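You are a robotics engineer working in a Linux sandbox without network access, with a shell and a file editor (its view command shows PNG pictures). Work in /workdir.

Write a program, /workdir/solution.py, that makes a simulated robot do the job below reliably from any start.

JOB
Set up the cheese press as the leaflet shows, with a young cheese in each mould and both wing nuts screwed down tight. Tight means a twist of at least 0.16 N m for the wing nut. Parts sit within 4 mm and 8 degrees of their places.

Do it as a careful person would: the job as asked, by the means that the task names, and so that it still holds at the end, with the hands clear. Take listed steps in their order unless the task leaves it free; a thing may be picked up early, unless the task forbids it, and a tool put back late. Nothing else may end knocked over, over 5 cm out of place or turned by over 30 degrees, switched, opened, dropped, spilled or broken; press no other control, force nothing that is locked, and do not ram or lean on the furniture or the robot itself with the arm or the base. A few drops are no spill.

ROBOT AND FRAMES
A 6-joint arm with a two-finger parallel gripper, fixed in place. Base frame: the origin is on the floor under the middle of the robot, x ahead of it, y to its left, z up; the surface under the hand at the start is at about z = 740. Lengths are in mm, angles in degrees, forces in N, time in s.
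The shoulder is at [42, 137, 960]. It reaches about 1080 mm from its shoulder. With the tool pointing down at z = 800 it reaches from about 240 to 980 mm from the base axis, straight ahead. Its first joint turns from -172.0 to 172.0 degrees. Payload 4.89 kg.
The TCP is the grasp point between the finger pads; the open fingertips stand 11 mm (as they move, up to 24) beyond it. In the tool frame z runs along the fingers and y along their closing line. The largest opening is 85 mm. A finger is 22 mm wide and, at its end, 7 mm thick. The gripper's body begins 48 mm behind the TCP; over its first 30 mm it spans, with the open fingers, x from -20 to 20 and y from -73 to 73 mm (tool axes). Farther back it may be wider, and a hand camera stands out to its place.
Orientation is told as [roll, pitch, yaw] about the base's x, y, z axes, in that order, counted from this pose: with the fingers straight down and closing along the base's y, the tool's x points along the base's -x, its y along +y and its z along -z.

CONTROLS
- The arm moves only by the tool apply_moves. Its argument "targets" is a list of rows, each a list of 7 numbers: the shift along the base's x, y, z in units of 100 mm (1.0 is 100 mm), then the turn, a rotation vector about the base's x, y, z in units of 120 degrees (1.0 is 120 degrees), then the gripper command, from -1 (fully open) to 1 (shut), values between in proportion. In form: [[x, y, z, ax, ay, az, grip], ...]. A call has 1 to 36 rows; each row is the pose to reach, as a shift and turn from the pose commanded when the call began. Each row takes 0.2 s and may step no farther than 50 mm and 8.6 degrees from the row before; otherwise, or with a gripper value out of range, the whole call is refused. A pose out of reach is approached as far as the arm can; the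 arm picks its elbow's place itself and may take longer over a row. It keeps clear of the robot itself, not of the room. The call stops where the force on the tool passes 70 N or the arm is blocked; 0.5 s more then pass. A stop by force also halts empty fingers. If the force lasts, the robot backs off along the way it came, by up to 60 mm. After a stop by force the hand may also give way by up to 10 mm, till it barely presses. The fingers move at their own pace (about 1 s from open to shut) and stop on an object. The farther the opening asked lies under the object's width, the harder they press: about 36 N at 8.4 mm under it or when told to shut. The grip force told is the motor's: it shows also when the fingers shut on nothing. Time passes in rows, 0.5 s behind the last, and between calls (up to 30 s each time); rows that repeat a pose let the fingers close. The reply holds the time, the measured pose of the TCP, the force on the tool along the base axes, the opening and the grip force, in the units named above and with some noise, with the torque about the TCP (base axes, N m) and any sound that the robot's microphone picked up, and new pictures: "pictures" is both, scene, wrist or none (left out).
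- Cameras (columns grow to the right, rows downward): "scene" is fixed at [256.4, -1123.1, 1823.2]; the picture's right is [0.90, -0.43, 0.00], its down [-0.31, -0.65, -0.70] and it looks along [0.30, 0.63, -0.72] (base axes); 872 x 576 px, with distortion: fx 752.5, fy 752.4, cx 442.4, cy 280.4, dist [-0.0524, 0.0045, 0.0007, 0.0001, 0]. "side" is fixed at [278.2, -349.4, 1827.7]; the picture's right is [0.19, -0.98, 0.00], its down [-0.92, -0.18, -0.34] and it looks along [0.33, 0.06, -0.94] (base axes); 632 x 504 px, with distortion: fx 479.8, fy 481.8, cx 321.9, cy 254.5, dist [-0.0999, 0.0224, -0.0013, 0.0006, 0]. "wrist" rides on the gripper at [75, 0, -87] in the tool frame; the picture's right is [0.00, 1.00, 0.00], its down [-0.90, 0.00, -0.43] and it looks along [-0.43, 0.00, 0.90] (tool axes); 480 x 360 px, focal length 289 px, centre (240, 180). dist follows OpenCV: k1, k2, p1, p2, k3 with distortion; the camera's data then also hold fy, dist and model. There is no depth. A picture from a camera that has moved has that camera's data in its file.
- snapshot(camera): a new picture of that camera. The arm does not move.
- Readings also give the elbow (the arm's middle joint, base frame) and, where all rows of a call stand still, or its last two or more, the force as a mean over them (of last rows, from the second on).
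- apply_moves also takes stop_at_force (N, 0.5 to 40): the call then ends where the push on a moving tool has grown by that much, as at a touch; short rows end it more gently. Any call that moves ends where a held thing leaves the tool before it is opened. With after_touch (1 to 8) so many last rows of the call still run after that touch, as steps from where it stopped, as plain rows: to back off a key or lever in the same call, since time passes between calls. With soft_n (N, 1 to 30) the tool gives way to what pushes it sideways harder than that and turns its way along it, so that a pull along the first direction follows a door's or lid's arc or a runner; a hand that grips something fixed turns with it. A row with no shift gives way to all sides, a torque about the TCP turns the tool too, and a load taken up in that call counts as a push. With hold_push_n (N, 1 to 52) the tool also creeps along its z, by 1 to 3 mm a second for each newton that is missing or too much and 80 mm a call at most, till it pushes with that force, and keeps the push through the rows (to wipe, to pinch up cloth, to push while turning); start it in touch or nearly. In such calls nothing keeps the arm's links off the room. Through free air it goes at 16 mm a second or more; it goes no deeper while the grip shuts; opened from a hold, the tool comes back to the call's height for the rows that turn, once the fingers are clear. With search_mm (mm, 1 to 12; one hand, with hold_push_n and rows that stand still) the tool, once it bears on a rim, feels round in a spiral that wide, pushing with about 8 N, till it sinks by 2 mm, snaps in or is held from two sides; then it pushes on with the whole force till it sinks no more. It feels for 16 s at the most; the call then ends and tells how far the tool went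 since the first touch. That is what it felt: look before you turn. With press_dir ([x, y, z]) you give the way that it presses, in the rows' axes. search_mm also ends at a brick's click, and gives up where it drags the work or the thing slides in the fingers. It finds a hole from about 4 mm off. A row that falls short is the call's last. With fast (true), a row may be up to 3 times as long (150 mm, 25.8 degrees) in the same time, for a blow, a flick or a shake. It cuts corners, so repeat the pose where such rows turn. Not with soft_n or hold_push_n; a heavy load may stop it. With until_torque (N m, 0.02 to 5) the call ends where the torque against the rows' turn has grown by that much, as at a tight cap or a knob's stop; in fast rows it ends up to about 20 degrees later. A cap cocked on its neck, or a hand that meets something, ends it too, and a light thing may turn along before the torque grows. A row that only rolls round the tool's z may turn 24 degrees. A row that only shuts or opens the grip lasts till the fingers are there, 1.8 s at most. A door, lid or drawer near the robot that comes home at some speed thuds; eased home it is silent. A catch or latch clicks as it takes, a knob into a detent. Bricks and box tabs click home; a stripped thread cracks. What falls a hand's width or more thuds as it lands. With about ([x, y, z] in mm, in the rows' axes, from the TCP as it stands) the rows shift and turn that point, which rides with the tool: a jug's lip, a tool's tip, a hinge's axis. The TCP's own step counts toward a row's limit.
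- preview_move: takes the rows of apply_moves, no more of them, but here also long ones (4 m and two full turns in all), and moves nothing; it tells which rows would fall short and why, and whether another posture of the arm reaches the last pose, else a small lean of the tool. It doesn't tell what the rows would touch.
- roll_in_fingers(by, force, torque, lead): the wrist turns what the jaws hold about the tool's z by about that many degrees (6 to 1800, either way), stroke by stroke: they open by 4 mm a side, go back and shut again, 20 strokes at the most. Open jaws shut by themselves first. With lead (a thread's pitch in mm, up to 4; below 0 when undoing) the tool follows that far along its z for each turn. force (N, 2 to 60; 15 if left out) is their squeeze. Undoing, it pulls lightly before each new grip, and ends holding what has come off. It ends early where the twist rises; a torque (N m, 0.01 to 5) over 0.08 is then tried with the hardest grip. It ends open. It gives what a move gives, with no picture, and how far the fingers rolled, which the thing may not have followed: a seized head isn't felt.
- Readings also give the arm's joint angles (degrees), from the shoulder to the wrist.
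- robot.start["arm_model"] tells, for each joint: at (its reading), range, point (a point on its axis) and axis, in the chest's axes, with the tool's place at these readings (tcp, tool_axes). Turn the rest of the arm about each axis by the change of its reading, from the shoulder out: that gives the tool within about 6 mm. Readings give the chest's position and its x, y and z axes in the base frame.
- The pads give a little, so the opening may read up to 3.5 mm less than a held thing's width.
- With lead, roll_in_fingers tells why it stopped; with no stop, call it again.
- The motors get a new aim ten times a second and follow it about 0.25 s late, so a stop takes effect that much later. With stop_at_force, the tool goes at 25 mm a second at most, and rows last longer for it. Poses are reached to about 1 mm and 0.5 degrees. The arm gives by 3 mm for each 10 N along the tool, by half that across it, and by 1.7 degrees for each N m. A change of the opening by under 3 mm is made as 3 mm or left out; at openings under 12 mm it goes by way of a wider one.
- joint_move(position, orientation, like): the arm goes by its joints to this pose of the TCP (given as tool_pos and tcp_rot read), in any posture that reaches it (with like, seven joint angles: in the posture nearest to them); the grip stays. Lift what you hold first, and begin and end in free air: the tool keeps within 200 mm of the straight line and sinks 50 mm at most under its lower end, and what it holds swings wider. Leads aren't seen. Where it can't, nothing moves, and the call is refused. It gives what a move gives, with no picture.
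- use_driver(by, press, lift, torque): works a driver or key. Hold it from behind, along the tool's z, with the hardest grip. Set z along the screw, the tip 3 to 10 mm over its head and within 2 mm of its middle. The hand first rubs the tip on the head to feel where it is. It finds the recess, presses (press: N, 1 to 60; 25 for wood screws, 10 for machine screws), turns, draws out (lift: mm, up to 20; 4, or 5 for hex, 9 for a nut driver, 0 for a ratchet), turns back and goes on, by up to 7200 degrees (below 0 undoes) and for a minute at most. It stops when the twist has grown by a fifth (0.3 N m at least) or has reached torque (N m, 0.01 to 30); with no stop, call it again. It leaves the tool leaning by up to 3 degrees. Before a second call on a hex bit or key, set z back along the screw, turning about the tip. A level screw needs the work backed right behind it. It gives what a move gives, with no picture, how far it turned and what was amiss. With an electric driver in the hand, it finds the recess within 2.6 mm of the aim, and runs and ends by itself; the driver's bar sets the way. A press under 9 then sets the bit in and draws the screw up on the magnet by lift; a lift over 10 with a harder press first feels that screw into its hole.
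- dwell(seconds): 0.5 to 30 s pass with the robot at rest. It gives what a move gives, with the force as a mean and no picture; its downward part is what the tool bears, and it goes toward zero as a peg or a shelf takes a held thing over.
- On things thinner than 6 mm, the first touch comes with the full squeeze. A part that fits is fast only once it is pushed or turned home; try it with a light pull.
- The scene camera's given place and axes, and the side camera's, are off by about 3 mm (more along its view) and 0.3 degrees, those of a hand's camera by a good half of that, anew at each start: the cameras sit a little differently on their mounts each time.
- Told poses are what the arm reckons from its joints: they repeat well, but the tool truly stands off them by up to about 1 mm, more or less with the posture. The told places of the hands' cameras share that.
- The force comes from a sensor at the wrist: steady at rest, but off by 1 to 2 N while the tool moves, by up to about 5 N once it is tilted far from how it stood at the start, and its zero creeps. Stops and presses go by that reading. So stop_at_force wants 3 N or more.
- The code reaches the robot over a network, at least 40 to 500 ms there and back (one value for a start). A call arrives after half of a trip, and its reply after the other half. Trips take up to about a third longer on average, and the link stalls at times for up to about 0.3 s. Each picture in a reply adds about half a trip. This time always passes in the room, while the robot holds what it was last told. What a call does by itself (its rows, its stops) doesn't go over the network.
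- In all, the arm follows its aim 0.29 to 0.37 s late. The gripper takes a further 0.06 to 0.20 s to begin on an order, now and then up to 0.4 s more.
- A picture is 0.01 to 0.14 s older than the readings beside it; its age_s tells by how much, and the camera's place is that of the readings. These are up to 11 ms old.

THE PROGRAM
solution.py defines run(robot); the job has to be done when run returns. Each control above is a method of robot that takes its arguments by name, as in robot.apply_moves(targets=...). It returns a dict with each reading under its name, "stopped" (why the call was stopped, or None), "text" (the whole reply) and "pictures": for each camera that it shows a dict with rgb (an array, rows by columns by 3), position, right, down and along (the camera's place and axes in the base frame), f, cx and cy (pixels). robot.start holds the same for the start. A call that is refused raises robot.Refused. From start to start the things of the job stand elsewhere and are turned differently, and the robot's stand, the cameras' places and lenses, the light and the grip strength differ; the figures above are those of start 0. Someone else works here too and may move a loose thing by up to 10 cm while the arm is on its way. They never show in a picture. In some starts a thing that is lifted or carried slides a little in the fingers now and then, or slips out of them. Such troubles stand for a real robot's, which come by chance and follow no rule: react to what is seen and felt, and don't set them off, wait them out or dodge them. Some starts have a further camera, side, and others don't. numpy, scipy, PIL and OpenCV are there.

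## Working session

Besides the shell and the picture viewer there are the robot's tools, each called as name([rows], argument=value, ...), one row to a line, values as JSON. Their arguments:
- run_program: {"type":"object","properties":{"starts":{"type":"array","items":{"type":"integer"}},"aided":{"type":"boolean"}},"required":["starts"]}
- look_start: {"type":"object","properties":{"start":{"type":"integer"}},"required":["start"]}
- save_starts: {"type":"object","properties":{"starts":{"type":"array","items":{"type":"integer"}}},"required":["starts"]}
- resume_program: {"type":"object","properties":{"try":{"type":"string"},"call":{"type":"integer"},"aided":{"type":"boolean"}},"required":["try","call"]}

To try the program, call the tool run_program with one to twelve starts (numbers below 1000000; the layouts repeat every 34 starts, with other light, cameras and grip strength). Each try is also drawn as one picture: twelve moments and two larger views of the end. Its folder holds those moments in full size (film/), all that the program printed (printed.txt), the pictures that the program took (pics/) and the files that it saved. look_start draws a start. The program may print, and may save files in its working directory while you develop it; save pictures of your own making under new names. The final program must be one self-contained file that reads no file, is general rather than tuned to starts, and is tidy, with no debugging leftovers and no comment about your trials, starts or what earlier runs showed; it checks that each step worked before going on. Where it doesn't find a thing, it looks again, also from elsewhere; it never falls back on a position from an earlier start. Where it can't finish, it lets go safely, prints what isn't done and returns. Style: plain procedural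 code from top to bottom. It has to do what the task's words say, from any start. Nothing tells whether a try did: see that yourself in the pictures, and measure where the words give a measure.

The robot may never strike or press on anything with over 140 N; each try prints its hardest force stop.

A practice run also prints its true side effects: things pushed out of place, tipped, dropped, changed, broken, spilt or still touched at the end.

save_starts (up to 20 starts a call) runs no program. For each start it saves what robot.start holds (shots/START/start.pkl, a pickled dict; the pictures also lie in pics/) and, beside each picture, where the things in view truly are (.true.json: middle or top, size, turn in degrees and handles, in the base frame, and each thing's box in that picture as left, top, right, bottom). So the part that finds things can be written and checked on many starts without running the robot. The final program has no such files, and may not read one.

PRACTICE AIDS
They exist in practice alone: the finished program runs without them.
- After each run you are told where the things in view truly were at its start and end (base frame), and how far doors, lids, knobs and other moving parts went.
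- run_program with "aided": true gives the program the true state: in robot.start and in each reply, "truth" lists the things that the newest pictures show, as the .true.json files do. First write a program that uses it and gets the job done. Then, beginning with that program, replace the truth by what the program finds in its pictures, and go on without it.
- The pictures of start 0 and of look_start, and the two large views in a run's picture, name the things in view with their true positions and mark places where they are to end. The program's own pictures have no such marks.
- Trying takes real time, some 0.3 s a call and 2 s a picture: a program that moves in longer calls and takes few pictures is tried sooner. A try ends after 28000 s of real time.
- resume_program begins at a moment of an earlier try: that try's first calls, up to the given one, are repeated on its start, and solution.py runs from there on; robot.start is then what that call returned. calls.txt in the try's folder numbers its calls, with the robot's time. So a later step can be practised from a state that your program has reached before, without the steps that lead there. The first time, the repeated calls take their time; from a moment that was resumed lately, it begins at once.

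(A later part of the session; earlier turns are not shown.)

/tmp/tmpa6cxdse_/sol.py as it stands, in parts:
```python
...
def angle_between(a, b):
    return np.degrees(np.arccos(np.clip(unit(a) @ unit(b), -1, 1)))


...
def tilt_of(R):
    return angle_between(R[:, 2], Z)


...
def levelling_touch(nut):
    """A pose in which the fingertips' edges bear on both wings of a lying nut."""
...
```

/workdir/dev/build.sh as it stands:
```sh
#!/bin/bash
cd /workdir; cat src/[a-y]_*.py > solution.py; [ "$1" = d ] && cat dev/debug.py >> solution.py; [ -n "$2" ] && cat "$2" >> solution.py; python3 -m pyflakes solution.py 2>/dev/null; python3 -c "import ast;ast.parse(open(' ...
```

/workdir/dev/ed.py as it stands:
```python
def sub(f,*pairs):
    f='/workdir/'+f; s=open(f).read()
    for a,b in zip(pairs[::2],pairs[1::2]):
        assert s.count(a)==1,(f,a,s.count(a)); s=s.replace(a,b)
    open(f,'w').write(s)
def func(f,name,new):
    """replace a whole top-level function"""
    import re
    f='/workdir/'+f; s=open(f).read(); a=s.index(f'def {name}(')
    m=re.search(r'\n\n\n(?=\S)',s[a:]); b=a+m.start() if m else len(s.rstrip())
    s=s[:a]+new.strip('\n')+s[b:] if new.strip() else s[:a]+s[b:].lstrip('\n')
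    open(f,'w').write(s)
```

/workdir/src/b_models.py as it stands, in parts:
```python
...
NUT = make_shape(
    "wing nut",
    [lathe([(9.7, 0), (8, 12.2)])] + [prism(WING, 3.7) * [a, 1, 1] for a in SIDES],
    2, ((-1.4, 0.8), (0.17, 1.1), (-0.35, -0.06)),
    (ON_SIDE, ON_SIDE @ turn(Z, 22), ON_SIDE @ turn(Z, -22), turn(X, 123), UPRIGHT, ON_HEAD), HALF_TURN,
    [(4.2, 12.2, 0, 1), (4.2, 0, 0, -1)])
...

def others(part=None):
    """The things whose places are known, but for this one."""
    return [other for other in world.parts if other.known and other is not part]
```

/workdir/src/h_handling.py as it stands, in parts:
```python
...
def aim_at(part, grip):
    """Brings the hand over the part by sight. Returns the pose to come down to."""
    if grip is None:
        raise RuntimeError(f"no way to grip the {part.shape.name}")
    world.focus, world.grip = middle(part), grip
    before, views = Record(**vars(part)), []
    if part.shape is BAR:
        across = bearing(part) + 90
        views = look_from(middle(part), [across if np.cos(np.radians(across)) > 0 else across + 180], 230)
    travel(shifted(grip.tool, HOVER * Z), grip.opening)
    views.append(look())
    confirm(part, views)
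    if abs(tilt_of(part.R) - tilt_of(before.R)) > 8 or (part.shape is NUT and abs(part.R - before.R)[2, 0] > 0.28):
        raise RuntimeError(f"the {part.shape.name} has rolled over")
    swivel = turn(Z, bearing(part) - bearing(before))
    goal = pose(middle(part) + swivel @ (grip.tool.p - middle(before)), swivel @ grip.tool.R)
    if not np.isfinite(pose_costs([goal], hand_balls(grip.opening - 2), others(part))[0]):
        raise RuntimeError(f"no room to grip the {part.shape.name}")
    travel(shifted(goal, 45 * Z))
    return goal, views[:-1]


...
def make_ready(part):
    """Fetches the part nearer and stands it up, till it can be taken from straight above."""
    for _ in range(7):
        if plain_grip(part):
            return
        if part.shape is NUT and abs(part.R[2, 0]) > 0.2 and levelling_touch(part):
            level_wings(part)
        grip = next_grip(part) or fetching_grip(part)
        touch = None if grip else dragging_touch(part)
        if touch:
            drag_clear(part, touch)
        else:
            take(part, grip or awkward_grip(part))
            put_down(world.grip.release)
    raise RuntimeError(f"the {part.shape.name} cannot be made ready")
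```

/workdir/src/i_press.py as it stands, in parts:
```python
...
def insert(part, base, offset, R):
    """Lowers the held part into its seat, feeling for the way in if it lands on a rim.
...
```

```bash
cd /workdir && python3 - <<'E'
import sys; sys.path.insert(0,'dev')
from ed import *
sub('src/h_handling.py','''    if abs(tilt_of(part.R) - tilt_of(before.R)) > 8 or (part.shape is NUT and abs(part.R - before.R)[2, 0] > 0.28):''',
'''    if abs(tilt_of(part.R) - tilt_of(before.R)) > 8 or roll_of(part) > roll_of(before) + 14:''',
'''        if part.shape is NUT and abs(part.R[2, 0]) > 0.2 and levelling_touch(part):''','''        if roll_of(part) > 11 and levelling_touch(part):''')
sub('src/b_models.py','''def others(part=None):''','''def roll_of(part):
    """How far a nut has rolled toward one wing."""
    return abs(90 - angle_between(part.R[:, 0], Z)) if part.shape is NUT else 0


def others(part=None):''')
E
cd dev; (OMP_NUM_THREADS=1 python3 mock.py $(seq 0 16) > m1.txt 2>&1 &  OMP_NUM_THREADS=1 python3 mock.py $(seq 17 33) > m2.txt 2>&1; wait); cat m1.txt m2.txt | cut -c1-250
```

```text
0 sim 478s calls 192 pics 84 cpu 4  nut:0L0>32/w44/c19/g17  nut:12L0>90/w44/c5/g13  nut:30L0>0/w44/c12/g9
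1 sim 480s calls 194 pics 84 cpu 5 ower:-56L0>0/w28/c26/g12  nut:0L0>32/w44/c19/g17  nut:0L0>32/w44/c19/g17
2 sim 475s calls 193 pics 84 cpu 5 eese:-16L0>0/w51/c6/g26  nut:0L0>32/w44/c19/g17  nut:30L0>0/w44/c12/g18
3 sim 470s calls 192 pics 84 cpu 5 ould:-28L0>0/w60/c11/g13  nut:30L0>0/w44/c12/g18  nut:0L0>32/w44/c19/g17
4 sim 467s calls 192 pics 84 cpu 5 ower:-20L0>0/w28/c8/g28  nut:30L0>0/w44/c12/g14  nut:0L0>32/w44/c19/g17
5 sim 453s calls 182 pics 79 cpu 3  nut:0L0>32/w44/c19/g17  nut:-30L0>24/w44/c26/g18
6 sim 469s calls 191 pics 84 cpu 6 ring:-16L0>0/w20/c6/g28  nut:0L0>32/w44/c19/g17  nut:0L0>32/w44/c19/g17 bar:0L0>0/w36/c0/g4
7 sim 454s calls 180 pics 79 cpu 4  nut:0L0>32/w44/c19/g9  nut:0L0>32/w44/c19/g10 ring:0L0>0/w20/c0/g4
8 sim 510s calls 202 pics 89 cpu 4  nut:8L5>90/w44/c18/g17  nut:30L0>0/w44/c12/g14  nut:24L0>90/w44/c10/g12  nut:30L0>0/w44/c12/g9
9 sim 528s calls 215 pics 94 cpu 8 eese:32L0>0/w51/c13/g20 ring:12L0>0/w20/c5/g28  nut:0L0>32/w44/c19/g17  nut:0L0>32/w44/c19/g17
10 sim 478s calls 193 pics 84 cpu 6 ould:-12L0>0/w60/c5/g30  nut:30L0>0/w44/c12/g18  nut:30L0>0/w44/c12/g18
11 sim 497s calls 203 pics 89 cpu 9 ould:-32L0>0/w60/c17/g5  nut:35L0>0/w44/c14/g14  nut:30L0>0/w44/c12/g13 ring:20L0>0/w20/c8/g20
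12 sim 455s calls 182 pics 79 cpu 4  nut:30L0>0/w44/c12/g18  nut:30L0>0/w44/c12/g18 bar:0L0>0/w36/c0/g3
13 sim 592s calls 239 pics 105 cpu 10 bar:-20L0>0/w36/c8/g17 ower:36L0>0/w28/c14/g17 ring:-52L0>0/w20/c21/g8  nut:20L0>90/w19/c33/g9  nut:0L0>32/w44/c19/g8  nut:30L0>0/w44/c12/g18  nut:20L0>0/w44/c8/g20
14 sim 459s calls 182 pics 79 cpu 3  nut:30L0>0/w44/c12/g11  nut:30L0>0/w44/c12/g18
15 sim 477s calls 194 pics 84 cpu 6 ower:-24L0>0/w28/c10/g30  nut:0L0>32/w44/c19/g17  nut:30L0>0/w44/c12/g18
16 sim 471s calls 191 pics 84 cpu 6 ould:-20L0>0/w60/c8/g28  nut:0L0>32/w44/c19/g17  nut:0L0>32/w44/c19/g17 bar:0L0>0/w36/c0/g3
17 sim 483s calls 193 pics 85 cpu 4 bar:-24L5>0/w36/c51/g10  nut:0L0>32/w44/c19/g13  nut:30L0>0/w44/c12/g18
18 sim 547s calls 219 pics 94 cpu 9 ould:-16L0>0/w60/c6/g30 ower:-58L0>0/w28/c23/g9  nut:20L0>90/w44/c8/g18  nut:0L0>32/w44/c19/g11  nut:30L0>0/w44/c12/g10 bar:0L0>0/w36/c0/g4
19 sim 488s calls 203 pics 89 cpu 5 eese:-44L0>0/w51/c18/g25  nut:0L0>32/w44/c19/g17  nut:0L0>32/w44/c19/g14  nut:-16L0>0/w44/c6/g7
20 sim 475s calls 193 pics 84 cpu 5 ower:-28L0>0/w28/c11/g15  nut:30L0>0/w44/c12/g14  nut:30L0>0/w44/c12/g12
21 sim 505s calls 204 pics 89 cpu 7 ower:-20L0>0/w28/c8/g25  nut:-28L5>90/w44/c26/g8  nut:-30L0>24/w44/c26/g15  nut:30L0>0/w44/c12/g18
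22 sim 539s calls 216 pics 95 cpu 16 bar:-24L0>0/w36/c10/g17 ower:-58L5>0/w28/c38/g4 [9s] ring:28L0>0/w20/c11/g27  nut:0L0>32/w44/c19/g11  nut:30L0>0/w44/c12/g8
23 sim 472s calls 191 pics 84 cpu 5 eese:-16L0>0/w51/c6/g30  nut:30L0>0/w44/c12/g18  nut:0L0>32/w44/c19/g17
24 sim 453s calls 182 pics 79 cpu 3  nut:0L0>32/w44/c19/g17  nut:30L0>0/w44/c12/g18
25 sim 533s calls 217 pics 94 cpu 12 ould:-24L0>0/w60/c10/g30 ring:-8L0>0/w20/c3/g16  nut:30L0>0/w44/c12/g18 ring:-16L0>0/w20/c6/g25  nut:30L0>0/w44/c12/g18
26 sim 476s calls 192 pics 84 cpu 5 eese:-12L0>0/w51/c5/g28  nut:30L0>0/w44/c12/g18  nut:0L0>32/w44/c19/g17
27 sim 495s calls 201 pics 89 cpu 6 ower:32L0>0/w28/c13/g30  nut:0L0>32/w44/c19/g17  nut:-40L0>90/w44/c16/g12  nut:0L0>32/w44/c19/g17
28 sim 522s calls 215 pics 95 cpu 7 bar:-24L0>0/w36/c10/g17 ower:-12L0>0/w28/c5/g30  nut:0L0>32/w44/c19/g17  nut:0L0>32/w44/c19/g17
29 sim 522s calls 212 pics 92 cpu 6 DRAG bar [-23. -10.   0.] c18 bar:0L5>0/w36/c15/g16 eese:16L0>0/w51/c6/g30  nut:30L0>0/w44/c12/g18  nut:0L0>32/w44/c19/g17
30 sim 512s calls 206 pics 89 cpu 8 ould:-24L25>0/w4/c85/g13 ower:20L0>0/w28/c8/g30  nut:30L0>0/w44/c12/g4  nut:0L0>32/w44/c19/g17
31 sim 504s calls 202 pics 89 cpu 6 ower:-60L0>0/w28/c24/g13  nut:-32L0>90/w44/c13/g5  nut:30L0>0/w44/c12/g18  nut:0L0>32/w44/c19/g17
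32 sim 450s calls 181 pics 79 cpu 3  nut:30L0>0/w44/c12/g18  nut:0L0>32/w44/c19/g17
33 sim 455s calls 182 pics 79 cpu 3  nut:15L0>24/w44/c20/g13  nut:30L0>0/w44/c12/g18
```

```bash
cd /workdir && dev/build.sh d
```

```text
1581 solution.py
```

run_program(starts=[52,74,95,93,77,103,117,121,125,128,130,134], aided=true)

```text
start 52: the program ran to its end; ended at 269 s after 134 calls; force stops 0; side effects: none; picture: runs/023_start52/film.png
truly, at the start (base frame, mm): cheese press slate middle [739.0, 376.0, 834.0], turned -91.0 degrees; whey tray middle [559.0, 412.0, 750.0], turned 102.0 degrees; cheese mould middle [734.0, 660.0, 775.0], turned 170.0 degrees; young cheese middle [538.0, 577.0, 760.0], turned -42.0 degrees; beech follower middle [923.0, 600.0, 768.0], turned 63.0 degrees; press spring middle [608.0, 624.0, 756.0], turned -22.0 degrees; cheese mould middle [745.0, 21.0, 775.0], turned 81.0 degrees; young cheese middle [756.0, 152.0, 760.0], turned -76.0 degrees; beech follower middle [615.0, 22.0, 768.0], turned 10.0 degrees; press spring middle [583.0, 194.0, 756.0], turned 72.0 degrees; oak press bar middle [839.0, 365.0, 748.0], turned -89.0 degrees; wing nut middle [964.0, 357.0, 749.0], turned 104.0 degrees; wing nut middle [474.0, 141.0, 749.0], turned 169.0 degrees
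truly, at the end (base frame, mm): cheese press slate middle [739.0, 376.0, 834.0], turned -91.0 degrees; whey tray middle [559.0, 412.0, 750.0], turned 102.0 degrees; cheese mould middle [734.0, 660.0, 775.0], turned 170.0 degrees; young cheese middle [538.0, 577.0, 760.0], turned -42.0 degrees; beech follower middle [558.0, 253.0, 760.0], turned -135.0 degrees; press spring middle [608.0, 624.0, 756.0], turned -22.0 degrees; cheese mould middle [745.0, 21.0, 775.0], turned 81.0 degrees; young cheese middle [756.0, 152.0, 760.0], turned -76.0 degrees; beech follower middle [615.0, 22.0, 768.0], turned 10.0 degrees; press spring middle [583.0, 194.0, 756.0], turned 72.0 degrees; oak press bar middle [839.0, 365.0, 748.0], turned -89.0 degrees; wing nut middle [964.0, 357.0, 749.0], turned 104.0 degrees; wing nut middle [474.0, 141.0, 749.0], turned 169.0 degrees
Trouble: the follower has left the fingers.
Trouble: the follower is not where it was.
Trouble: no free place for the follower.
Trouble: no free place for the follower.
Trouble: no free place for the follower.
Trouble: no free place for the follower.
Trouble: no free place for the follower.
Trouble: no free place for the follower.
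Trouble: no free place for the follower.
Trouble: no free place for the follower.
Gave up: too many mishaps. Not done: bring the parts within reach; put the tray on the slate; stand a mould in the tray; put a cheese in a mould; set a follower on a cheese; measure the rods; lay the bar on the followers; slip a spring over a rod; start a wing nut on a rod; screw a wing nut down tight.
sim 269.2 cpu 38

start 74: the program ran to its end; ended at 1088 s after 513 calls; force stops 0; side effects: none; picture: runs/023_start74/film.png
truly, at the start (base frame, mm): cheese press slate middle [731.0, 200.0, 834.0], turned -90.0 degrees; whey tray middle [532.0, 278.0, 750.0], turned 88.0 degrees; cheese mould middle [476.0, 449.0, 775.0], turned 105.0 degrees; young cheese middle [643.0, 515.0, 760.0], turned -158.0 degrees; beech follower middle [671.0, 416.0, 768.0], turned -105.0 degrees; press spring middle [927.0, 350.0, 756.0], turned -54.0 degrees; cheese mould middle [600.0, 65.0, 775.0], turned 140.0 degrees; young cheese middle [582.0, -41.0, 760.0], turned 45.0 degrees; beech follower middle [761.0, -36.0, 768.0], turned -2.0 degrees; press spring middle [622.0, 186.0, 756.0], turned 175.0 degrees; oak press bar middle [832.0, 176.0, 748.0], turned -90.0 degrees; wing nut middle [728.0, 564.0, 749.0], turned 168.0 degrees; wing nut middle [690.0, -5.0, 749.0], turned -171.0 degrees
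truly, at the end (base frame, mm): cheese press slate middle [731.0, 200.0, 834.0], turned -90.0 degrees; whey tray middle [730.0, 200.0, 776.0], turned 90.0 degrees; cheese mould middle [730.0, 245.0, 805.0], turned 66.0 degrees; young cheese middle [730.0, 155.0, 794.0], turned -168.0 degrees; beech follower middle [730.0, 246.0, 842.0], turned -125.0 degrees; press spring middle [730.0, 316.0, 902.0], turned -36.0 degrees; cheese mould middle [730.0, 155.0, 805.0], turned -180.0 degrees; young cheese middle [730.0, 245.0, 794.0], turned 54.0 degrees; beech follower middle [729.0, 155.0, 842.0], turned 18.0 degrees; press spring middle [730.0, 85.0, 902.0], turned 167.0 degrees; oak press bar middle [731.0, 201.0, 878.0], turned -90.0 degrees; wing nut middle [731.0, 84.0, 930.0], turned 15.0 degrees; wing nut middle [731.0, 316.0, 930.0], turned -144.0 degrees
wing nut tightened to 0.26 N m
wing nut tightened to 0.25 N m
The press is set up.
sim 1087.9 cpu 29

start 95: the program ran to its end; ended at 1089 s after 600 calls; force stops 0; side effects: none; picture: runs/023_start95/film.png
truly, at the start (base frame, mm): cheese press slate middle [730.0, 214.0, 834.0], turned -86.0 degrees; whey tray middle [525.0, 184.0, 750.0], turned -143.0 degrees; cheese mould middle [512.0, 420.0, 775.0], turned -55.0 degrees; young cheese middle [619.0, 571.0, 760.0], turned -142.0 degrees; beech follower middle [850.0, 564.0, 768.0], turned -16.0 degrees; press spring middle [710.0, 433.0, 756.0], turned 10.0 degrees; cheese mould middle [681.0, 4.0, 775.0], turned -34.0 degrees; young cheese middle [744.0, -143.0, 760.0], turned -47.0 degrees; beech follower middle [587.0, -106.0, 768.0], turned 103.0 degrees; press spring middle [594.0, -4.0, 756.0], turned -92.0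 degrees; oak press bar middle [855.0, 233.0, 748.0], turned -87.0 degrees; wing nut middle [773.0, 504.0, 749.0], turned 58.0 degrees; wing nut middle [981.0, 214.0, 749.0], turned 31.0 degrees
truly, at the end (base frame, mm): cheese press slate middle [730.0, 214.0, 834.0], turned -86.0 degrees; whey tray middle [729.0, 214.0, 776.0], turned -86.0 degrees; cheese mould middle [733.0, 170.0, 805.0], turned -56.0 degrees; young cheese middle [733.0, 170.0, 794.0], turned -176.0 degrees; beech follower middle [733.0, 169.0, 842.0], turned -29.0 degrees; press spring middle [738.0, 99.0, 902.0], turned -20.0 degrees; cheese mould middle [726.0, 259.0, 805.0], turned -15.0 degrees; young cheese middle [726.0, 258.0, 794.0], turned -14.0 degrees; beech follower middle [725.0, 259.0, 842.0], turned 132.0 degrees; press spring middle [721.0, 330.0, 902.0], turned -57.0 degrees; oak press bar middle [729.0, 214.0, 878.0], turned -86.0 degrees; wing nut middle [738.0, 98.0, 930.0], turned -45.0 degrees; wing nut middle [722.0, 330.0, 930.0], turned -148.0 degrees
Trouble: the follower has left the fingers.
Trouble: the mould is not where it was.
wing nut tightened to 0.25 N m
wing nut tightened to 0.25 N m
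The press is set up.
sim 1088.6 cpu 37

start 93: the program ran to its end; ended at 1486 s after 675 calls; force stops 0; side effects: none; picture: runs/023_start93/film.png
truly, at the start (base frame, mm): cheese press slate middle [789.0, 282.0, 834.0], turned -90.0 degrees; whey tray middle [576.0, 364.0, 750.0], turned -166.0 degrees; cheese mould middle [890.0, 507.0, 775.0], turned 9.0 degrees; young cheese middle [695.0, 606.0, 760.0], turned 16.0 degrees; beech follower middle [797.0, 510.0, 768.0], turned 27.0 degrees; press spring middle [762.0, 590.0, 756.0], turned 170.0 degrees; cheese mould middle [895.0, 39.0, 775.0], turned -57.0 degrees; young cheese middle [724.0, 71.0, 760.0], turned 79.0 degrees; beech follower middle [763.0, -117.0, 768.0], turned -137.0 degrees; press spring middle [986.0, 258.0, 756.0], turned 92.0 degrees; oak press bar middle [895.0, 282.0, 748.0], turned -88.0 degrees; wing nut middle [641.0, 501.0, 749.0], turned -48.0 degrees; wing nut middle [593.0, 72.0, 749.0], turned -73.0 degrees
truly, at the end (base frame, mm): cheese press slate middle [789.0, 282.0, 834.0], turned -90.0 degrees; whey tray middle [789.0, 281.0, 776.0], turned 91.0 degrees; cheese mould middle [787.0, 325.0, 805.0], turned 14.0 degrees; young cheese middle [789.0, 234.0, 794.0], turned -1.0 degrees; beech follower middle [789.0, 235.0, 842.0], turned 17.0 degrees; press spring middle [663.0, 281.0, 756.0], turned 151.0 degrees; cheese mould middle [789.0, 235.0, 805.0], turned -11.0 degrees; young cheese middle [786.0, 324.0, 794.0], turned 91.0 degrees; beech follower middle [787.0, 325.0, 842.0], turned -110.0 degrees; press spring middle [764.0, -19.0, 756.0], turned 77.0 degrees; oak press bar middle [895.0, 282.0, 748.0], turned -88.0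 degrees; wing nut middle [688.0, 505.0, 751.0], turned 71.0 degrees; wing nut middle [614.0, 106.0, 751.0], turned 168.0 degrees
Trouble: the mould has left the fingers.
Trouble: the slate is not where it was.
Trouble: not found: slate, wing nut, wing nut.
Trouble: not found: slate, wing nut, wing nut.
Trouble: not found: slate, wing nut, wing nut.
Trouble: not found: slate, wing nut, wing nut.
Trouble: not found: slate, wing nut, wing nut.
Trouble: not found: slate, wing nut, wing nut.
Trouble: not found: slate, wing nut, wing nut.
Trouble: not found: slate, wing nut, wing nut.
Trouble: not found: slate, wing nut, wing nut.
Gave up: too many mishaps. Not done: measure the rods; lay the bar on the followers; slip a spring over a rod; start a wing nut on a rod; screw a wing nut down tight.
sim 1486.0 cpu 439

start 77: the program ran to its end; ended at 1098 s after 552 calls; force stops 0; side effects: none; picture: runs/023_start77/film.png
truly, at the start (base frame, mm): cheese press slate middle [689.0, 226.0, 834.0], turned -89.0 degrees; whey tray middle [501.0, 357.0, 750.0], turned -90.0 degrees; cheese mould middle [695.0, 623.0, 775.0], turned -123.0 degrees; young cheese middle [999.0, 333.0, 760.0], turned -17.0 degrees; beech follower middle [945.0, 211.0, 768.0], turned 69.0 degrees; press spring middle [870.0, 454.0, 756.0], turned 119.0 degrees; cheese mould middle [756.0, -5.0, 775.0], turned 100.0 degrees; young cheese middle [497.0, 90.0, 760.0], turned -153.0 degrees; beech follower middle [500.0, 186.0, 768.0], turned -43.0 degrees; press spring middle [664.0, -98.0, 756.0], turned 174.0 degrees; oak press bar middle [811.0, 268.0, 748.0], turned -92.0 degrees; wing nut middle [690.0, 445.0, 749.0], turned 97.0 degrees; wing nut middle [845.0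, 79.0, 749.0], turned 98.0 degrees
truly, at the end (base frame, mm): cheese press slate middle [689.0, 226.0, 834.0], turned -89.0 degrees; whey tray middle [690.0, 226.0, 776.0], turned -89.0 degrees; cheese mould middle [689.0, 181.0, 805.0], turned -123.0 degrees; young cheese middle [688.0, 181.0, 794.0], turned 7.0 degrees; beech follower middle [690.0, 181.0, 842.0], turned 69.0 degrees; press spring middle [688.0, 341.0, 902.0], turned 73.0 degrees; cheese mould middle [689.0, 270.0, 805.0], turned 107.0 degrees; young cheese middle [689.0, 272.0, 794.0], turned -130.0 degrees; beech follower middle [689.0, 269.0, 842.0], turned -42.0 degrees; press spring middle [690.0, 110.0, 902.0], turned -167.0 degrees; oak press bar middle [689.0, 226.0, 878.0], turned -89.0 degrees; wing nut middle [690.0, 110.0, 930.0], turned 15.0 degrees; wing nut middle [688.0, 342.0, 930.0], turned 39.0 degrees
Trouble: the wing nut has rolled over.
wing nut tightened to 0.25 N m
wing nut tightened to 0.25 N m
The press is set up.
sim 1098.3 cpu 34

start 103: the program ran to its end; ended at 1078 s after 469 calls; force stops 0; side effects: none; picture: runs/023_start103/film.png
truly, at the start (base frame, mm): cheese press slate middle [773.0, 294.0, 834.0], turned -87.0 degrees; whey tray middle [515.0, 298.0, 750.0], turned -25.0 degrees; cheese mould middle [617.0, 485.0, 775.0], turned 46.0 degrees; young cheese middle [816.0, 503.0, 760.0], turned 155.0 degrees; beech follower middle [910.0, 620.0, 768.0], turned -32.0 degrees; press spring middle [762.0, 586.0, 756.0], turned -58.0 degrees; cheese mould middle [537.0, 132.0, 775.0], turned -14.0 degrees; young cheese middle [736.0, 30.0, 760.0], turned 119.0 degrees; beech follower middle [589.0, 16.0, 768.0],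 turned 83.0 degrees; press spring middle [739.0, -96.0, 756.0], turned -16.0 degrees; oak press bar middle [896.0, 220.0, 748.0], turned -96.0 degrees; wing nut middle [651.0, 639.0, 749.0], turned 62.0 degrees; wing nut middle [874.0, -113.0, 749.0], turned 134.0 degrees
truly, at the end (base frame, mm): cheese press slate middle [773.0, 294.0, 834.0], turned -87.0 degrees; whey tray middle [773.0, 294.0, 776.0], turned -87.0 degrees; cheese mould middle [770.0, 339.0, 805.0], turned 16.0 degrees; young cheese middle [770.0, 338.0, 794.0], turned 107.0 degrees; beech follower middle [770.0, 339.0, 842.0], turned -37.0 degrees; press spring middle [779.0, 177.0, 902.0], turned -88.0 degrees; cheese mould middle [776.0, 249.0, 805.0], turned 25.0 degrees; young cheese middle [775.0, 250.0, 794.0], turned 153.0 degrees; beech follower middle [776.0, 249.0, 842.0], turned 122.0 degrees; press spring middle [768.0, 409.0, 902.0], turned 25.0 degrees; oak press bar middle [774.0, 293.0, 878.0], turned -87.0 degrees; wing nut middle [779.0, 178.0, 930.0], turned 24.0 degrees; wing nut middle [767.0, 409.0, 930.0], turned 36.0 degrees
wing nut tightened to 0.25 N m
wing nut tightened to 0.28 N m
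The press is set up.
sim 1077.1 cpu 28

start 117: the program ran to its end; ended at 1093 s after 524 calls; force stops 0; side effects: none; picture: runs/023_start117/film.png
truly, at the start (base frame, mm): cheese press slate middle [722.0, 316.0, 834.0], turned -91.0 degrees; whey tray middle [462.0, 439.0, 750.0], turned 104.0 degrees; cheese mould middle [697.0, 616.0, 775.0], turned 139.0 degrees; young cheese middle [630.0, 518.0, 760.0], turned -65.0 degrees; beech follower middle [945.0, 398.0, 768.0], turned -39.0 degrees; press spring middle [613.0, 639.0, 756.0], turned -46.0 degrees; cheese mould middle [573.0, 272.0, 775.0], turned -81.0 degrees; young cheese middle [662.0, -2.0, 760.0], turned -160.0 degrees; beech follower middle [741.0, 111.0, 768.0], turned -173.0 degrees; press spring middle [471.0, 137.0, 756.0], turned 54.0 degrees; oak press bar middle [833.0, 363.0, 748.0], turned -92.0 degrees; wing nut middle [764.0, 509.0, 749.0], turned -128.0 degrees; wing nut middle [764.0, -14.0, 749.0], turned 9.0 degrees
truly, at the end (base frame, mm): cheese press slate middle [722.0, 316.0, 834.0], turned -91.0 degrees; whey tray middle [722.0, 315.0, 776.0], turned 90.0 degrees; cheese mould middle [721.0, 270.0, 805.0], turned 139.0 degrees; young cheese middle [720.0, 360.0, 794.0], turned -94.0 degrees; beech follower middle [722.0, 271.0, 842.0], turned -39.0 degrees; press spring middle [721.0, 199.0, 902.0], turned -73.0 degrees; cheese mould middle [722.0, 360.0, 805.0], turned -92.0 degrees; young cheese middle [722.0, 270.0, 794.0], turned -122.0 degrees; beech follower middle [723.0, 360.0, 842.0], turned -154.0 degrees; press spring middle [724.0, 431.0, 902.0], turned 74.0 degrees; oak press bar middle [723.0, 315.0, 878.0],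 turned -91.0 degrees; wing nut middle [721.0, 200.0, 930.0], turned -177.0 degrees; wing nut middle [724.0, 432.0, 930.0], turned 37.0 degrees
Trouble: the wing nut has shifted.
wing nut tightened to 0.25 N m
wing nut tightened to 0.31 N m
The press is set up.
sim 1092.6 cpu 32

start 121: the program ran to its end; ended at 1142 s after 537 calls; force stops 0; side effects: none; picture: runs/023_start121/film.png
truly, at the start (base frame, mm): cheese press slate middle [682.0, 379.0, 834.0], turned -96.0 degrees; whey tray middle [506.0, 456.0, 750.0], turned 99.0 degrees; cheese mould middle [583.0, 623.0, 775.0], turned -81.0 degrees; young cheese middle [763.0, 746.0, 760.0], turned 141.0 degrees; beech follower middle [718.0, 603.0, 768.0], turned -60.0 degrees; press spring middle [575.0, 733.0, 756.0], turned 9.0 degrees; cheese mould middle [617.0, 127.0, 775.0], turned 93.0 degrees; young cheese middle [454.0, 118.0, 760.0], turned -53.0 degrees; beech follower middle [517.0, 300.0, 768.0], turned -16.0 degrees; press spring middle [717.0, 184.0, 756.0], turned 117.0 degrees; oak press bar middle [792.0, 448.0, 748.0], turned 89.0 degrees; wing nut middle [478.0, 665.0, 749.0], turned 56.0 degrees; wing nut middle [559.0, 219.0, 749.0], turned -127.0 degrees; cheese press leaflet middle [965.0, 197.0, 873.0], turned -91.0 degrees
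truly, at the end (base frame, mm): cheese press slate middle [683.0, 378.0, 834.0], turned -96.0 degrees; whey tray middle [683.0, 378.0, 776.0], turned 85.0 degrees; cheese mould middle [679.0, 334.0, 805.0], turned -92.0 degrees; young cheese middle [679.0, 333.0, 794.0], turned 130.0 degrees; beech follower middle [686.0, 424.0, 842.0], turned -83.0 degrees; press spring middle [672.0, 263.0, 902.0], turned -19.0 degrees; cheese mould middle [687.0, 423.0, 805.0], turned 103.0 degrees; young cheese middle [688.0, 424.0, 794.0], turned -88.0 degrees; beech follower middle [679.0, 333.0, 842.0], turned -12.0 degrees; press spring middle [695.0, 493.0, 902.0], turned 144.0 degrees; oak press bar middle [683.0, 378.0, 878.0], turned 84.0 degrees; wing nut middle [672.0, 263.0, 930.0], turned -160.0 degrees; wing nut middle [695.0, 494.0, 930.0], turned -11.0 degrees
Trouble: the wing nut has rolled over.
Trouble: the cheese has left the fingers.
Trouble: the spring has left the fingers.
wing nut tightened to 0.27 N m
wing nut tightened to 0.25 N m
The press is set up.
sim 1141.6 cpu 35

start 125: the program ran to its end; ended at 1207 s after 536 calls; force stops 0; side effects: none; picture: runs/023_start125/film.png
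truly, at the start (base frame, mm): cheese press slate middle [623.0, 250.0, 834.0], turned -90.0 degrees; whey tray middle [454.0, 261.0, 750.0], turned -64.0 degrees; cheese mould middle [569.0, 569.0, 775.0], turned -124.0 degrees; young cheese middle [822.0, 569.0, 760.0], turned -85.0 degrees; beech follower middle [423.0, 436.0, 768.0], turned -97.0 degrees; press spring middle [449.0, 660.0, 756.0], turned 114.0 degrees; cheese mould middle [497.0, 67.0, 775.0], turned 70.0 degrees; young cheese middle [567.0, -115.0, 760.0], turned 90.0 degrees; beech follower middle [699.0, -66.0, 768.0], turned -85.0 degrees; press spring middle [732.0, 109.0, 756.0], turned -98.0 degrees; oak press bar middle [813.0, 374.0, 748.0], turned -43.0 degrees; wing nut middle [347.0, 455.0, 749.0], turned -112.0 degrees; wing nut middle [647.0, 13.0, 749.0], turned -127.0 degrees; cheese press leaflet middle [911.0, -50.0, 873.0], turned -91.0 degrees
truly, at the end (base frame, mm): cheese press slate middle [623.0, 250.0, 834.0], turned -90.0 degrees; whey tray middle [622.0, 250.0, 776.0], turned -90.0 degrees; cheese mould middle [622.0, 296.0, 805.0], turned -163.0 degrees; young cheese middle [623.0, 295.0, 794.0], turned -110.0 degrees; beech follower middle [622.0, 295.0, 842.0], turned -127.0 degrees; press spring middle [449.0, 660.0, 756.0], turned 114.0 degrees; cheese mould middle [623.0, 206.0, 805.0], turned 126.0 degrees; young cheese middle [622.0, 207.0, 794.0], turned 142.0 degrees; beech follower middle [623.0, 207.0, 842.0], turned -45.0 degrees; press spring middle [624.0, 135.0, 915.0], turned -55.0 degrees; oak press bar middle [623.0, 251.0, 878.0], turned -90.0 degrees; wing nut middle [523.0, 475.0, 751.0], turned -112.0 degrees; wing nut middle [605.0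, 3.0, 751.0], turned -67.0 degrees
Trouble: the spring does not go in.
Trouble: the spring does not go in.
Trouble: the spring does not sit in its place.
Trouble: the spring does not sit in its place.
Trouble: the spring does not sit in its place.
Trouble: the spring does not sit in its place.
Trouble: the spring does not sit in its place.
Trouble: the spring has left the fingers.
Trouble: no way to grip the spring.
Trouble: no way to grip the spring.
Gave up: too many mishaps. Not done: slip a spring over a rod; start a wing nut on a rod; screw a wing nut down tight.
sim 1207.0 cpu 45

start 128: the program ran to its end; ended at 1230 s after 553 calls; force stops 0; side effects: none; picture: runs/023_start128/film.png
truly, at the start (base frame, mm): cheese press slate middle [634.0, 358.0, 834.0], turned -93.0 degrees; whey tray middle [496.0, 374.0, 750.0], turned -92.0 degrees; cheese mould middle [525.0, 584.0, 775.0], turned -40.0 degrees; young cheese middle [792.0, 579.0, 760.0], turned 126.0 degrees; beech follower middle [670.0, 657.0, 768.0], turned 109.0 degrees; press spring middle [565.0, 741.0, 756.0], turned 164.0 degrees; cheese mould middle [428.0, 206.0, 775.0], turned -136.0 degrees; young cheese middle [547.0, 98.0, 760.0], turned 116.0 degrees; beech follower middle [640.0, 110.0, 768.0], turned -155.0 degrees; press spring middle [496.0, -59.0, 756.0], turned 97.0 degrees; oak press bar middle [738.0, 350.0, 748.0], turned -90.0 degrees; wing nut middle [372.0, 452.0, 749.0], turned 40.0 degrees; wing nut middle [804.0, 273.0, 749.0], turned 90.0 degrees
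truly, at the end (base frame, mm): cheese press slate middle [634.0, 358.0, 834.0], turned -93.0 degrees; whey tray middle [633.0, 358.0, 776.0], turned -93.0 degrees; cheese mould middle [630.0, 313.0, 805.0], turned -51.0 degrees; young cheese middle [631.0, 313.0, 794.0], turned 110.0 degrees; beech follower middle [636.0, 404.0, 842.0], turned 99.0 degrees; press spring middle [627.0, 243.0, 902.0], turned 126.0 degrees; cheese mould middle [635.0, 403.0, 805.0], turned -136.0 degrees; young cheese middle [636.0, 404.0, 794.0], turned 148.0 degrees; beech follower middle [631.0, 312.0, 842.0], turned -135.0 degrees; press spring middle [640.0, 475.0, 902.0], turned 147.0 degrees; oak press bar middle [634.0, 359.0, 878.0], turned -93.0 degrees; wing nut middle [627.0, 242.0, 930.0], turned -151.0 degrees; wing nut middle [641.0, 474.0, 930.0], turned 42.0 degrees
Trouble: the cheese has shifted.
wing nut tightened to 0.28 N m
wing nut tightened to 0.25 N m
The press is set up.
sim 1229.8 cpu 30

start 130: the program ran to its end; ended at 1230 s after 646 calls; force stops 0; side effects: none; picture: runs/023_start130/film.png
truly, at the start (base frame, mm): cheese press slate middle [673.0, 300.0, 834.0], turned -90.0 degrees; whey tray middle [448.0, 167.0, 750.0], turned 1.0 degrees; cheese mould middle [490.0, 440.0, 775.0], turned -70.0 degrees; young cheese middle [439.0, 561.0, 760.0], turned -149.0 degrees; beech follower middle [877.0, 417.0, 768.0], turned -176.0 degrees; press spring middle [542.0, 365.0, 756.0], turned 50.0 degrees; cheese mould middle [604.0, 39.0, 775.0], turned 36.0 degrees; young cheese middle [465.0, 6.0, 760.0], turned -90.0 degrees; beech follower middle [739.0, 103.0, 768.0], turned 13.0 degrees; press spring middle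 [506.0, -66.0, 756.0], turned 19.0 degrees; oak press bar middle [837.0, 626.0, 748.0], turned -127.0 degrees; wing nut middle [682.0, 629.0, 749.0], turned 52.0 degrees; wing nut middle [819.0, 330.0, 749.0], turned 107.0 degrees
truly, at the end (base frame, mm): cheese press slate middle [673.0, 300.0, 834.0], turned -90.0 degrees; whey tray middle [673.0, 300.0, 776.0], turned 90.0 degrees; cheese mould middle [672.0, 345.0, 805.0], turned -90.0 degrees; young cheese middle [673.0, 344.0, 794.0], turned 170.0 degrees; beech follower middle [672.0, 255.0, 842.0], turned -178.0 degrees; press spring middle [673.0, 416.0, 902.0], turned -83.0 degrees; cheese mould middle [673.0, 255.0, 805.0], turned 64.0 degrees; young cheese middle [674.0, 254.0, 794.0], turned -46.0 degrees; beech follower middle [673.0, 345.0, 842.0], turned 22.0 degrees; press spring middle [673.0, 183.0, 902.0], turned 59.0 degrees; oak press bar middle [673.0, 299.0, 878.0], turned -90.0 degrees; wing nut middle [673.0, 184.0, 930.0], turned -155.0 degrees; wing nut middle [673.0, 416.0, 930.0], turned 43.0 degrees
Trouble: the mould has left the fingers.
Trouble: the spring has left the fingers.
wing nut tightened to 0.25 N m
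wing nut tightened to 0.27 N m
The press is set up.
sim 1229.4 cpu 40

start 134: the program ran to its end; ended at 1163 s after 466 calls; force stops 0; side effects: none; picture: runs/023_start134/film.png
truly, at the start (base frame, mm): cheese press slate middle [629.0, 310.0, 834.0], turned -86.0 degrees; whey tray middle [401.0, 273.0, 750.0], turned 177.0 degrees; cheese mould middle [691.0, 529.0, 775.0], turned 80.0 degrees; young cheese middle [429.0, 552.0, 760.0], turned 97.0 degrees; beech follower middle [581.0, 726.0, 768.0], turned 84.0 degrees; press spring middle [523.0, 628.0, 756.0], turned -43.0 degrees; cheese mould middle [639.0, 104.0, 775.0], turned 61.0 degrees; young cheese middle [499.0, 142.0, 760.0], turned -106.0 degrees; beech follower middle [837.0, 285.0, 768.0], turned -133.0 degrees; press spring middle [681.0, -18.0, 756.0], turned -82.0 degrees; oak press bar middle [738.0, 300.0, 748.0], turned -90.0 degrees; wing nut middle [506.0, 370.0, 749.0], turned -125.0 degrees; wing nut middle [879.0, 380.0, 749.0], turned -177.0 degrees
truly, at the end (base frame, mm): cheese press slate middle [630.0, 310.0, 834.0], turned -86.0 degrees; whey tray middle [630.0, 311.0, 776.0], turned 94.0 degrees; cheese mould middle [627.0, 356.0, 805.0], turned 11.0 degrees; young cheese middle [627.0, 355.0, 794.0], turned 48.0 degrees; beech follower middle [633.0, 267.0, 842.0], turned 69.0 degrees; press spring middle [638.0, 195.0, 902.0], turned -73.0 degrees; cheese mould middle [633.0, 267.0, 805.0], turned 71.0 degrees; young cheese middle [633.0, 267.0, 794.0], turned -88.0 degrees; beech follower middle [627.0, 356.0, 842.0], turned -143.0 degrees; press spring middle [622.0, 425.0, 902.0], turned -50.0 degrees; oak press bar middle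 [630.0, 310.0, 878.0], turned -86.0 degrees; wing nut middle [637.0, 194.0, 930.0], turned 134.0 degrees; wing nut middle [622.0, 426.0, 930.0], turned 145.0 degrees
wing nut tightened to 0.27 N m
wing nut tightened to 0.25 N m
The press is set up.
sim 1162.4 cpu 27
```

```bash
cd /workdir; cat > dev/lg.sh <<'E'
#!/bin/bash
# compact log: lg.sh RUN FROM_PATTERN N [SKIP]
f=/workdir/runs/$1/log.txt; n=$(grep -n -E "$2" $f | sed -n "${4:-1}p" | cut -d: -f1)
tail -n +$((n-${5:-0})) $f | head -${3:-40} | sed -E -e 's/\[4.0, 4.0, 0, [0-9], 0, [0-9]\]/T/' -e 's/: the force on the tool changed.*//' -e 's/-0\.0/0/g' -e 's/\b0\.0\b/0/g' -e 's/, /,/g' | cut -c1-${W:-210}
E
chmod +x dev/lg.sh; dev/lg.sh 023_start52 'take follower' 75 | grep -v '^    [0-9]* t'
```

```text
take follower tilt-58 c23 cpu 14
    36 LOOK 14
  fit follower v1 T s=0.81 moved [-2.3,0,0] [0,0,0] at [922.5,600.3,740.3] err [-0.5,0.3,0.3] tilt 0/0
  fit follower v1 T s=0.81 moved [-2.3,0,0] [0,0,0] at [922.5,600.3,740.3] err [-0.5,0.3,0.3] tilt 0/0
  lower short 0.3
    39 LOOK 15
  fit follower v1 [1.5,1.5,0,0,0,0] s=0.82 moved [0,0.1,0] [0,0,0] at [922.4,600.4,740.3] err [-0.6,0.4,0.3] tilt 0/0
    41 LOOK 16
  fit follower v1 [1,0.5,0.1,0.3,0.3,1] s=0.69 moved [0.1,0.1,0.1] [0,0.1,0] at [922.4,600.8,740.4] err [0.4,0.8,0.4] tilt 0.1/0
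put_down  cpu 15
!! put_down the follower has left the fingers
recover cpu 15
    48 LOOK 17
    50 LOOK 18
    52 LOOK 19
  detect follower [([620.8,173.4,768.3],-156,105)]
drag_clear follower  cpu 16
    55 LOOK 20
  fit follower v1 T s=0.86 moved [-0.1,-0.3,0] [0,0,0.3] at [620.8,173.2,768.3] err [0.6,-0.2,0.9] tilt 105.3/105
  fit follower v1 T s=0.86 moved [-0.1,-0.3,0] [0,0,0.3] at [620.8,173.2,768.3] err [0.6,-0.2,0.9] tilt 105.3/105
  fit follower v1 T s=0.86 moved [-0.1,-0.3,0] [0,0,0.3] at [620.8,173.2,768.3] err [0.6,-0.2,0.9] tilt 105.3/105
  fit follower v1 T s=0.86 moved [-0.1,-0.3,0] [0,0,0.3] at [620.8,173.2,768.3] err [0.6,-0.2,0.9] tilt 105.3/105
  lower short 3.6
    60 LOOK 21
  fit follower v1 T s=0.17 moved [1.1,-4.3,0] [0,0,5.0] at [636.5,148.3,768.3] err [15.1,-39.2,0.9] tilt 105.3/105
  fit follower v1 T s=0.08 moved [0.5,-0.6,0] [0,0,-1.2] at [633.3,150.7,768.3] err [14.6,-35.5,0.9] tilt 105.3/105
  fit follower v1 T s=0.17 moved [1.1,-4.3,0] [0,0,5.0] at [636.5,148.3,768.3] err [15.1,-39.2,0.9] tilt 105.3/105
  fit follower v1 T s=0.08 moved [0.5,-0.6,0] [0,0,-1.2] at [633.3,150.7,768.3] err [14.6,-35.5,0.9] tilt 105.3/105
!! drag_clear the follower is not where it was
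recover cpu 17
    65 LOOK 22
    67 LOOK 23
    69 LOOK 24
  fit follower v3 T s=0.14 moved [-1.0,-2.7,0] [0,0,0.7] at [632.6,149.0,768.3] err [13.1,-37.6,0.9] tilt 105.3/105
  detect follower [([620.8,187.3,768.3],-153,105)]
take follower tilt0 c4 cpu 18
    72 LOOK 25
  fit follower v1 T s=0.87 moved [-0.1,0.4,0] [0,0,0.1] at [620.7,187.7,768.3] err [0.2,0.7,0.9] tilt 105.3/105
  fit follower v1 T s=0.87 moved [-0.1,0.4,0] [0,0,0.1] at [620.7,187.7,768.3] err [0.2,0.7,0.9] tilt 105.3/105
  fit follower v1 T s=0.87 moved [-0.1,0.4,0] [0,0,0.1] at [620.7,187.7,768.3] err [0.2,0.7,0.9] tilt 105.3/105
  fit follower v1 T s=0.87 moved [-0.1,0.4,0] [0,0,0.1] at [620.7,187.7,768.3] err [0.2,0.7,0.9] tilt 105.3/105
  lower short -0.2
    75 LOOK 26
  fit follower v1 [1.5,1.5,0,0,0,8] s=0.84 moved [-0.1,0,0] [0,0,0.1] at [620.7,187.7,768.3] err [0.2,0.6,0.9] tilt 105.3/105
```

```bash
cd /workdir && dev/lg.sh 023_start93 'recover' 40 2 14 | grep -v '^    [0-9]* t'; grep -E 'gauge_rods|fit slate' runs/023_start93/log.txt | head -6 | cut -c1-220
```

```text
    255 LOOK 81
    257 LOOK 82
    259 LOOK 83
    261 LOOK 84
    263 LOOK 85
    265 LOOK 86
  fit slate v6 [5,5,0,0,0,1] s=0.47 moved [-0.2,0.4,0] [0,0,0] at [788.1,280.8,739.8] err [-0.9,-1.2,-0.2] tilt 0/0 dyaw 0.5
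  fit slate v6 [2,2,0,0.15,0.15,1] s=0.52 moved [-0.1,0.1,0] [0,0.2,0] at [787.6,280.9,739.8] err [-1.0,-1.1,-0.2] tilt 0.2/0 dyaw 0.5
recover cpu 36
    270 LOOK 87
    272 LOOK 88
    274 LOOK 89
  fit slate v3 T s=0.35 moved [1.4,0.4,0] [0,0,0.4] at [789.0,281.3,739.8] err [0.4,-0.8,-0.2] tilt 0.2/0 dyaw 0.9
  fit bar v3 T s=0.31 moved [5.1,0.3,0] [0,0,-0.8] at [899.9,279.6,739.8] err [4.9,-2.4,-0.2] tilt 0/0 dyaw -1.0
  fit spring v3 T s=0.73 moved [-2.5,-0.8,0] [0,0,0] at [660.5,279.4,739.8] err [-2.5,-1.6,-0.2] tilt 0/0
  fit wing nut v3 T s=0.36 moved [-3.1,1.8,0] [0,0,6.4] at [685.3,506.8,739.8] err [-2.7,1.8,0.2] tilt 0/0 dyaw 6.6
  fit wing nut v3 T s=0.41 moved [-0.3,-4.3,0] [0,0,-6.4] at [612.3,100.8,739.8] err [-1.7,-5.2,0.2] tilt 0/0 dyaw -6.2
  detect slate []
  detect bar []
  detect wing nut [([611.0,95.4,739.8],167,0)]
search_table cpu 44
    276 LOOK 90
    278 LOOK 91
    280 LOOK 92
  fit slate v1 [6, 6, 0, 0, 0, 3] s=0.76 moved [0.2, 0.6, 0.0] [0.0, 0.0, 0.2] at [786.8, 281.3, 740.0] err [-2.2, -0.7, 0.0] tilt 0.0/0 dyaw 0.4
  fit slate v6 [6, 6, 0, 0, 0, 3] s=0.70 moved [-0.6, 0.1, 0.0] [0.0, 0.0, -0.1] at [786.2, 281.4, 740.0] err [-2.8, -0.6, 0.0] tilt 0.0/0 dyaw 0.3
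  fit slate v1 [4, 4, 2, 0, 0, 3] s=0.70 moved [0.8, 0.9, -0.1] [0.0, 0.0, 0.0] at [787.0, 282.3, 739.9] err [-2.0, 0.3, -0.1] tilt 0.0/0 dyaw 0.3
  fit slate v6 [5, 5, 0, 0, 0, 1] s=0.76 moved [1.4, -1.7, 0.0] [0.0, 0.0, 0.1] at [788.4, 280.6, 739.8] err [-0.6, -1.4, -0.2] tilt 0.0/0 dyaw 0.5
  fit slate v6 [2, 2, 0, 0.15, 0.15, 1] s=0.78 moved [0.0, -0.0, -0.0] [-0.2, 0.1, -0.0] at [788.3, 280.3, 739.8] err [-0.6, -1.4, -0.2] tilt 0.2/0 dyaw 0.4
  gauge_rods mount [73.45, -1.42, -84.82] [-20.09, -19.93, 88.42] table 739.8 wall 1178
```

```bash
cd /workdir && W=300 dev/lg.sh 023_start125 'put_in spring' 50
```

```text
put_in spring slate  cpu 24
take spring tilt0 c0 cpu 24
    227 t454.9 n2 [623.3,251.5,965.0] [0,0.4,89.7] F [-0.4,0.3,-0.8] T 03 w 34.1 0.1 
    228 t458.7 n15 [732.9,108.7,842.8] [-0.2,-0.2,39.3] F [-0.1,0.7,0.2] T 0 w 34.1 0 
    229 LOOK 78
  fit spring v1 T s=0.92 moved [3.0,2.7,0] [0,0,0] at [735.8,111.8,739.8] err [3.8,2.8,-0.2] tilt 0/0
  fit spring v1 T s=0.58 moved [-1.0,-0.4,0] [0,0,0] at [731.8,108.7,739.8] err [-0.2,-0.3,-0.2] tilt 0/0
    230 t460.4 n3 [735.4,112.1,823.6] [-0.2,-0.2,39.3] F [-0.2,0.8,0] T 04 w 34.1 0 
    231 t463.8 n13 stop_=5 [735.8,111.7,778.8] [-0.2,-0.2,39.3] F [0.4,0.4,0.3] T 02 w 34.1 0 
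  lower short 0.5
    232 LOOK 79
  fit spring v1 [1.5,1.5,0,0,0,0] s=0.90 moved [2.1,1.5,0] [0,0,0] at [737.9,113.2,739.8] err [5.9,4.2,-0.2] tilt 0/0
    233 t466.4 n2 [735.8,111.9,777.9] [-0.2,-0.2,39.3] F [0.2,0.5,0.5] T 02 w 19.9 39.6 
    234 LOOK 80
  fit spring v1 [1,0.5,0.1,0.3,0.3,1] s=0.92 moved [0.2,0.1,0] [0,0,0] at [737.9,113.4,739.8] err [4.9,4.5,-0.2] tilt 0.2/0
    235 t468.1 n3 [735.6,111.8,808.5] [0.2,0.2,39.3] F [0,-0.1,-0.9] T 02 w 19.9 39.6 
insert spring slate   cpu 25
    236 t471.5 n13 [621.5,132.2,990.8] [0.1,0,39.3] F [0.3,0.5,-0.7] T 04 w 19.9 39.4 
    237 LOOK 81
  fit spring v1 [0.1,0.1,0.1,0.1,0.3,0.2] s=0.94 moved [0,0,0] [0,0,0] at [623.4,133.8,952.7] err [5.5,3.8,-0.3] tilt 0.3/0
  check_grasp support 0.94/0.92 grasp [-2.5,0,38.1] err [5.5,3.8,-0.3] tilt 0.3/0
  check_base slate support 0.88
    238 t473.4 n3 [621.4,132.2,978.6] [0.1,0,39.3] F [0.1,0.6,0] T 02 w 19.9 39.6 
    239 t476.4 n24 stop_=4 [621.2,132.0,965.5] [0.1,0,39.3] F [0.1,0.4,0.4] T 01 w 19.9 39.5 stopped in row 12
  lower short 41.6
    240 LOOK 82
  fit spring v1 [0.1,0.1,0.1,0.1,0.3,0.2] s=0.94 moved [0,0,0] [0,0,0] at [623.1,133.6,927.4] err [5.2,3.6,-0.6] tilt 0.3/0
  check_grasp support 0.94/0.92 grasp [-2.5,0,38.1] err [5.2,3.6,-0.6] tilt 0.3/0
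    241 t494.2 n5 hold_=3 searc=3 [621.4,129.8,965.5] [-0.1,-0.4,38.5] F [1.3,0.4,1.9] T 02 w 19.9 39.9 the tool went since the first touch: [0.1,-2.4,0]
    242 t511.2 n5 hold_=3 searc=3 [621.2,127.3,965.5] [0.1,-0.4,38.3] F [1.0,0.5,2.3] T 03 w 19.9 40.0 the tool went since the first touch: [-0.1,-2.5,0]
    243 t512.6 n3 [621.2,127.3,984.9] [0.1,-0.3,39.3] F [0.3,1.1,-1.2] T 04 w 19.9 39.8 
insert spring slate   cpu 25
    244 t514.0 n3 [620.8,132.5,990.1] [0.1,-0.3,40.4] F [-0.1,0.8,-0.7] T 04 w 19.9 39.8 
    245 LOOK 83
  fit spring v1 [0.1,0.1,0.1,0.1,0.3,0.2] s=0.96 moved [0,0,0] [0,0,0] at [622.8,134.3,952.0] err [4.8,4.2,0] tilt 0.1/0
  check_grasp support 0.96/0.92 grasp [-2.5,0,38.1] err [4.8,4.2,0] tilt 0.1/0
  check_base slate support 0.88
    246 t515.8 n3 [621.2,132.6,977.1] [-0.4,-0.3,39.9] F [-0.2,1.0,-0.2] T 02 w 19.9 39.8 
    247 t518.8 n21 stop_=4 [621.2,132.4,965.5] [-0.4,-0.3,39.9] F [0.1,0.4,0.1] T 02 w 19.9 39.6 stopped in row 11
  lower short 41.6
    248 LOOK 84
  fit spring v1 [0.1,0.1,0.1,0.1,0.3,0.2] s=0.94 moved [0,0,0] [0,0,0] at [623.5,133.9,927.4] err [5.4,4.0,-0.6] tilt 0.4/0
  check_grasp support 0.94/0.92 grasp [-2.5,0,38.1] err [5.4,4.0,-0.6] tilt 0.4/0
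    249 t536.5 n5 hold_=3 searc=3 [621.1,130.0,965.3] [-0.1,-0.3,39.3] F [1.5,0.5,1.7] T 02 w 19.9 39.3 the tool went since the first touch: [0,-2.5,0]
    250 t553.5 n5 hold_=3 searc=3 [620.4,127.3,965.5] [0,-0.4,39.2] F [1.2,1.0,2.2] T 02 w 19.9 40.1 the tool went since the first touch: [-0.8,-2.6,0]
    251 t554.9 n3 [620.3,127.2,985.1] [0.1,0.1,39.7] F [-0.6,0.4,-0.6] T 04 w 19.9 40.2 
insert spring slate   cpu 25
    252 t556.4 n3 [620.9,132.8,989.9] [0.1,0.1,40.2] F [-0.2,0.1,-0.2] T 04 w 19.9 39.5 
    253 LOOK 85
  fit spring v1 [0.1,0.1,0.1,0.1,0.3,0.2] s=0.96 moved [0,0,0] [0,0,0] at [622.7,134.4,951.8] err [4.8,4.4,-0.2] tilt 0.3/0
```

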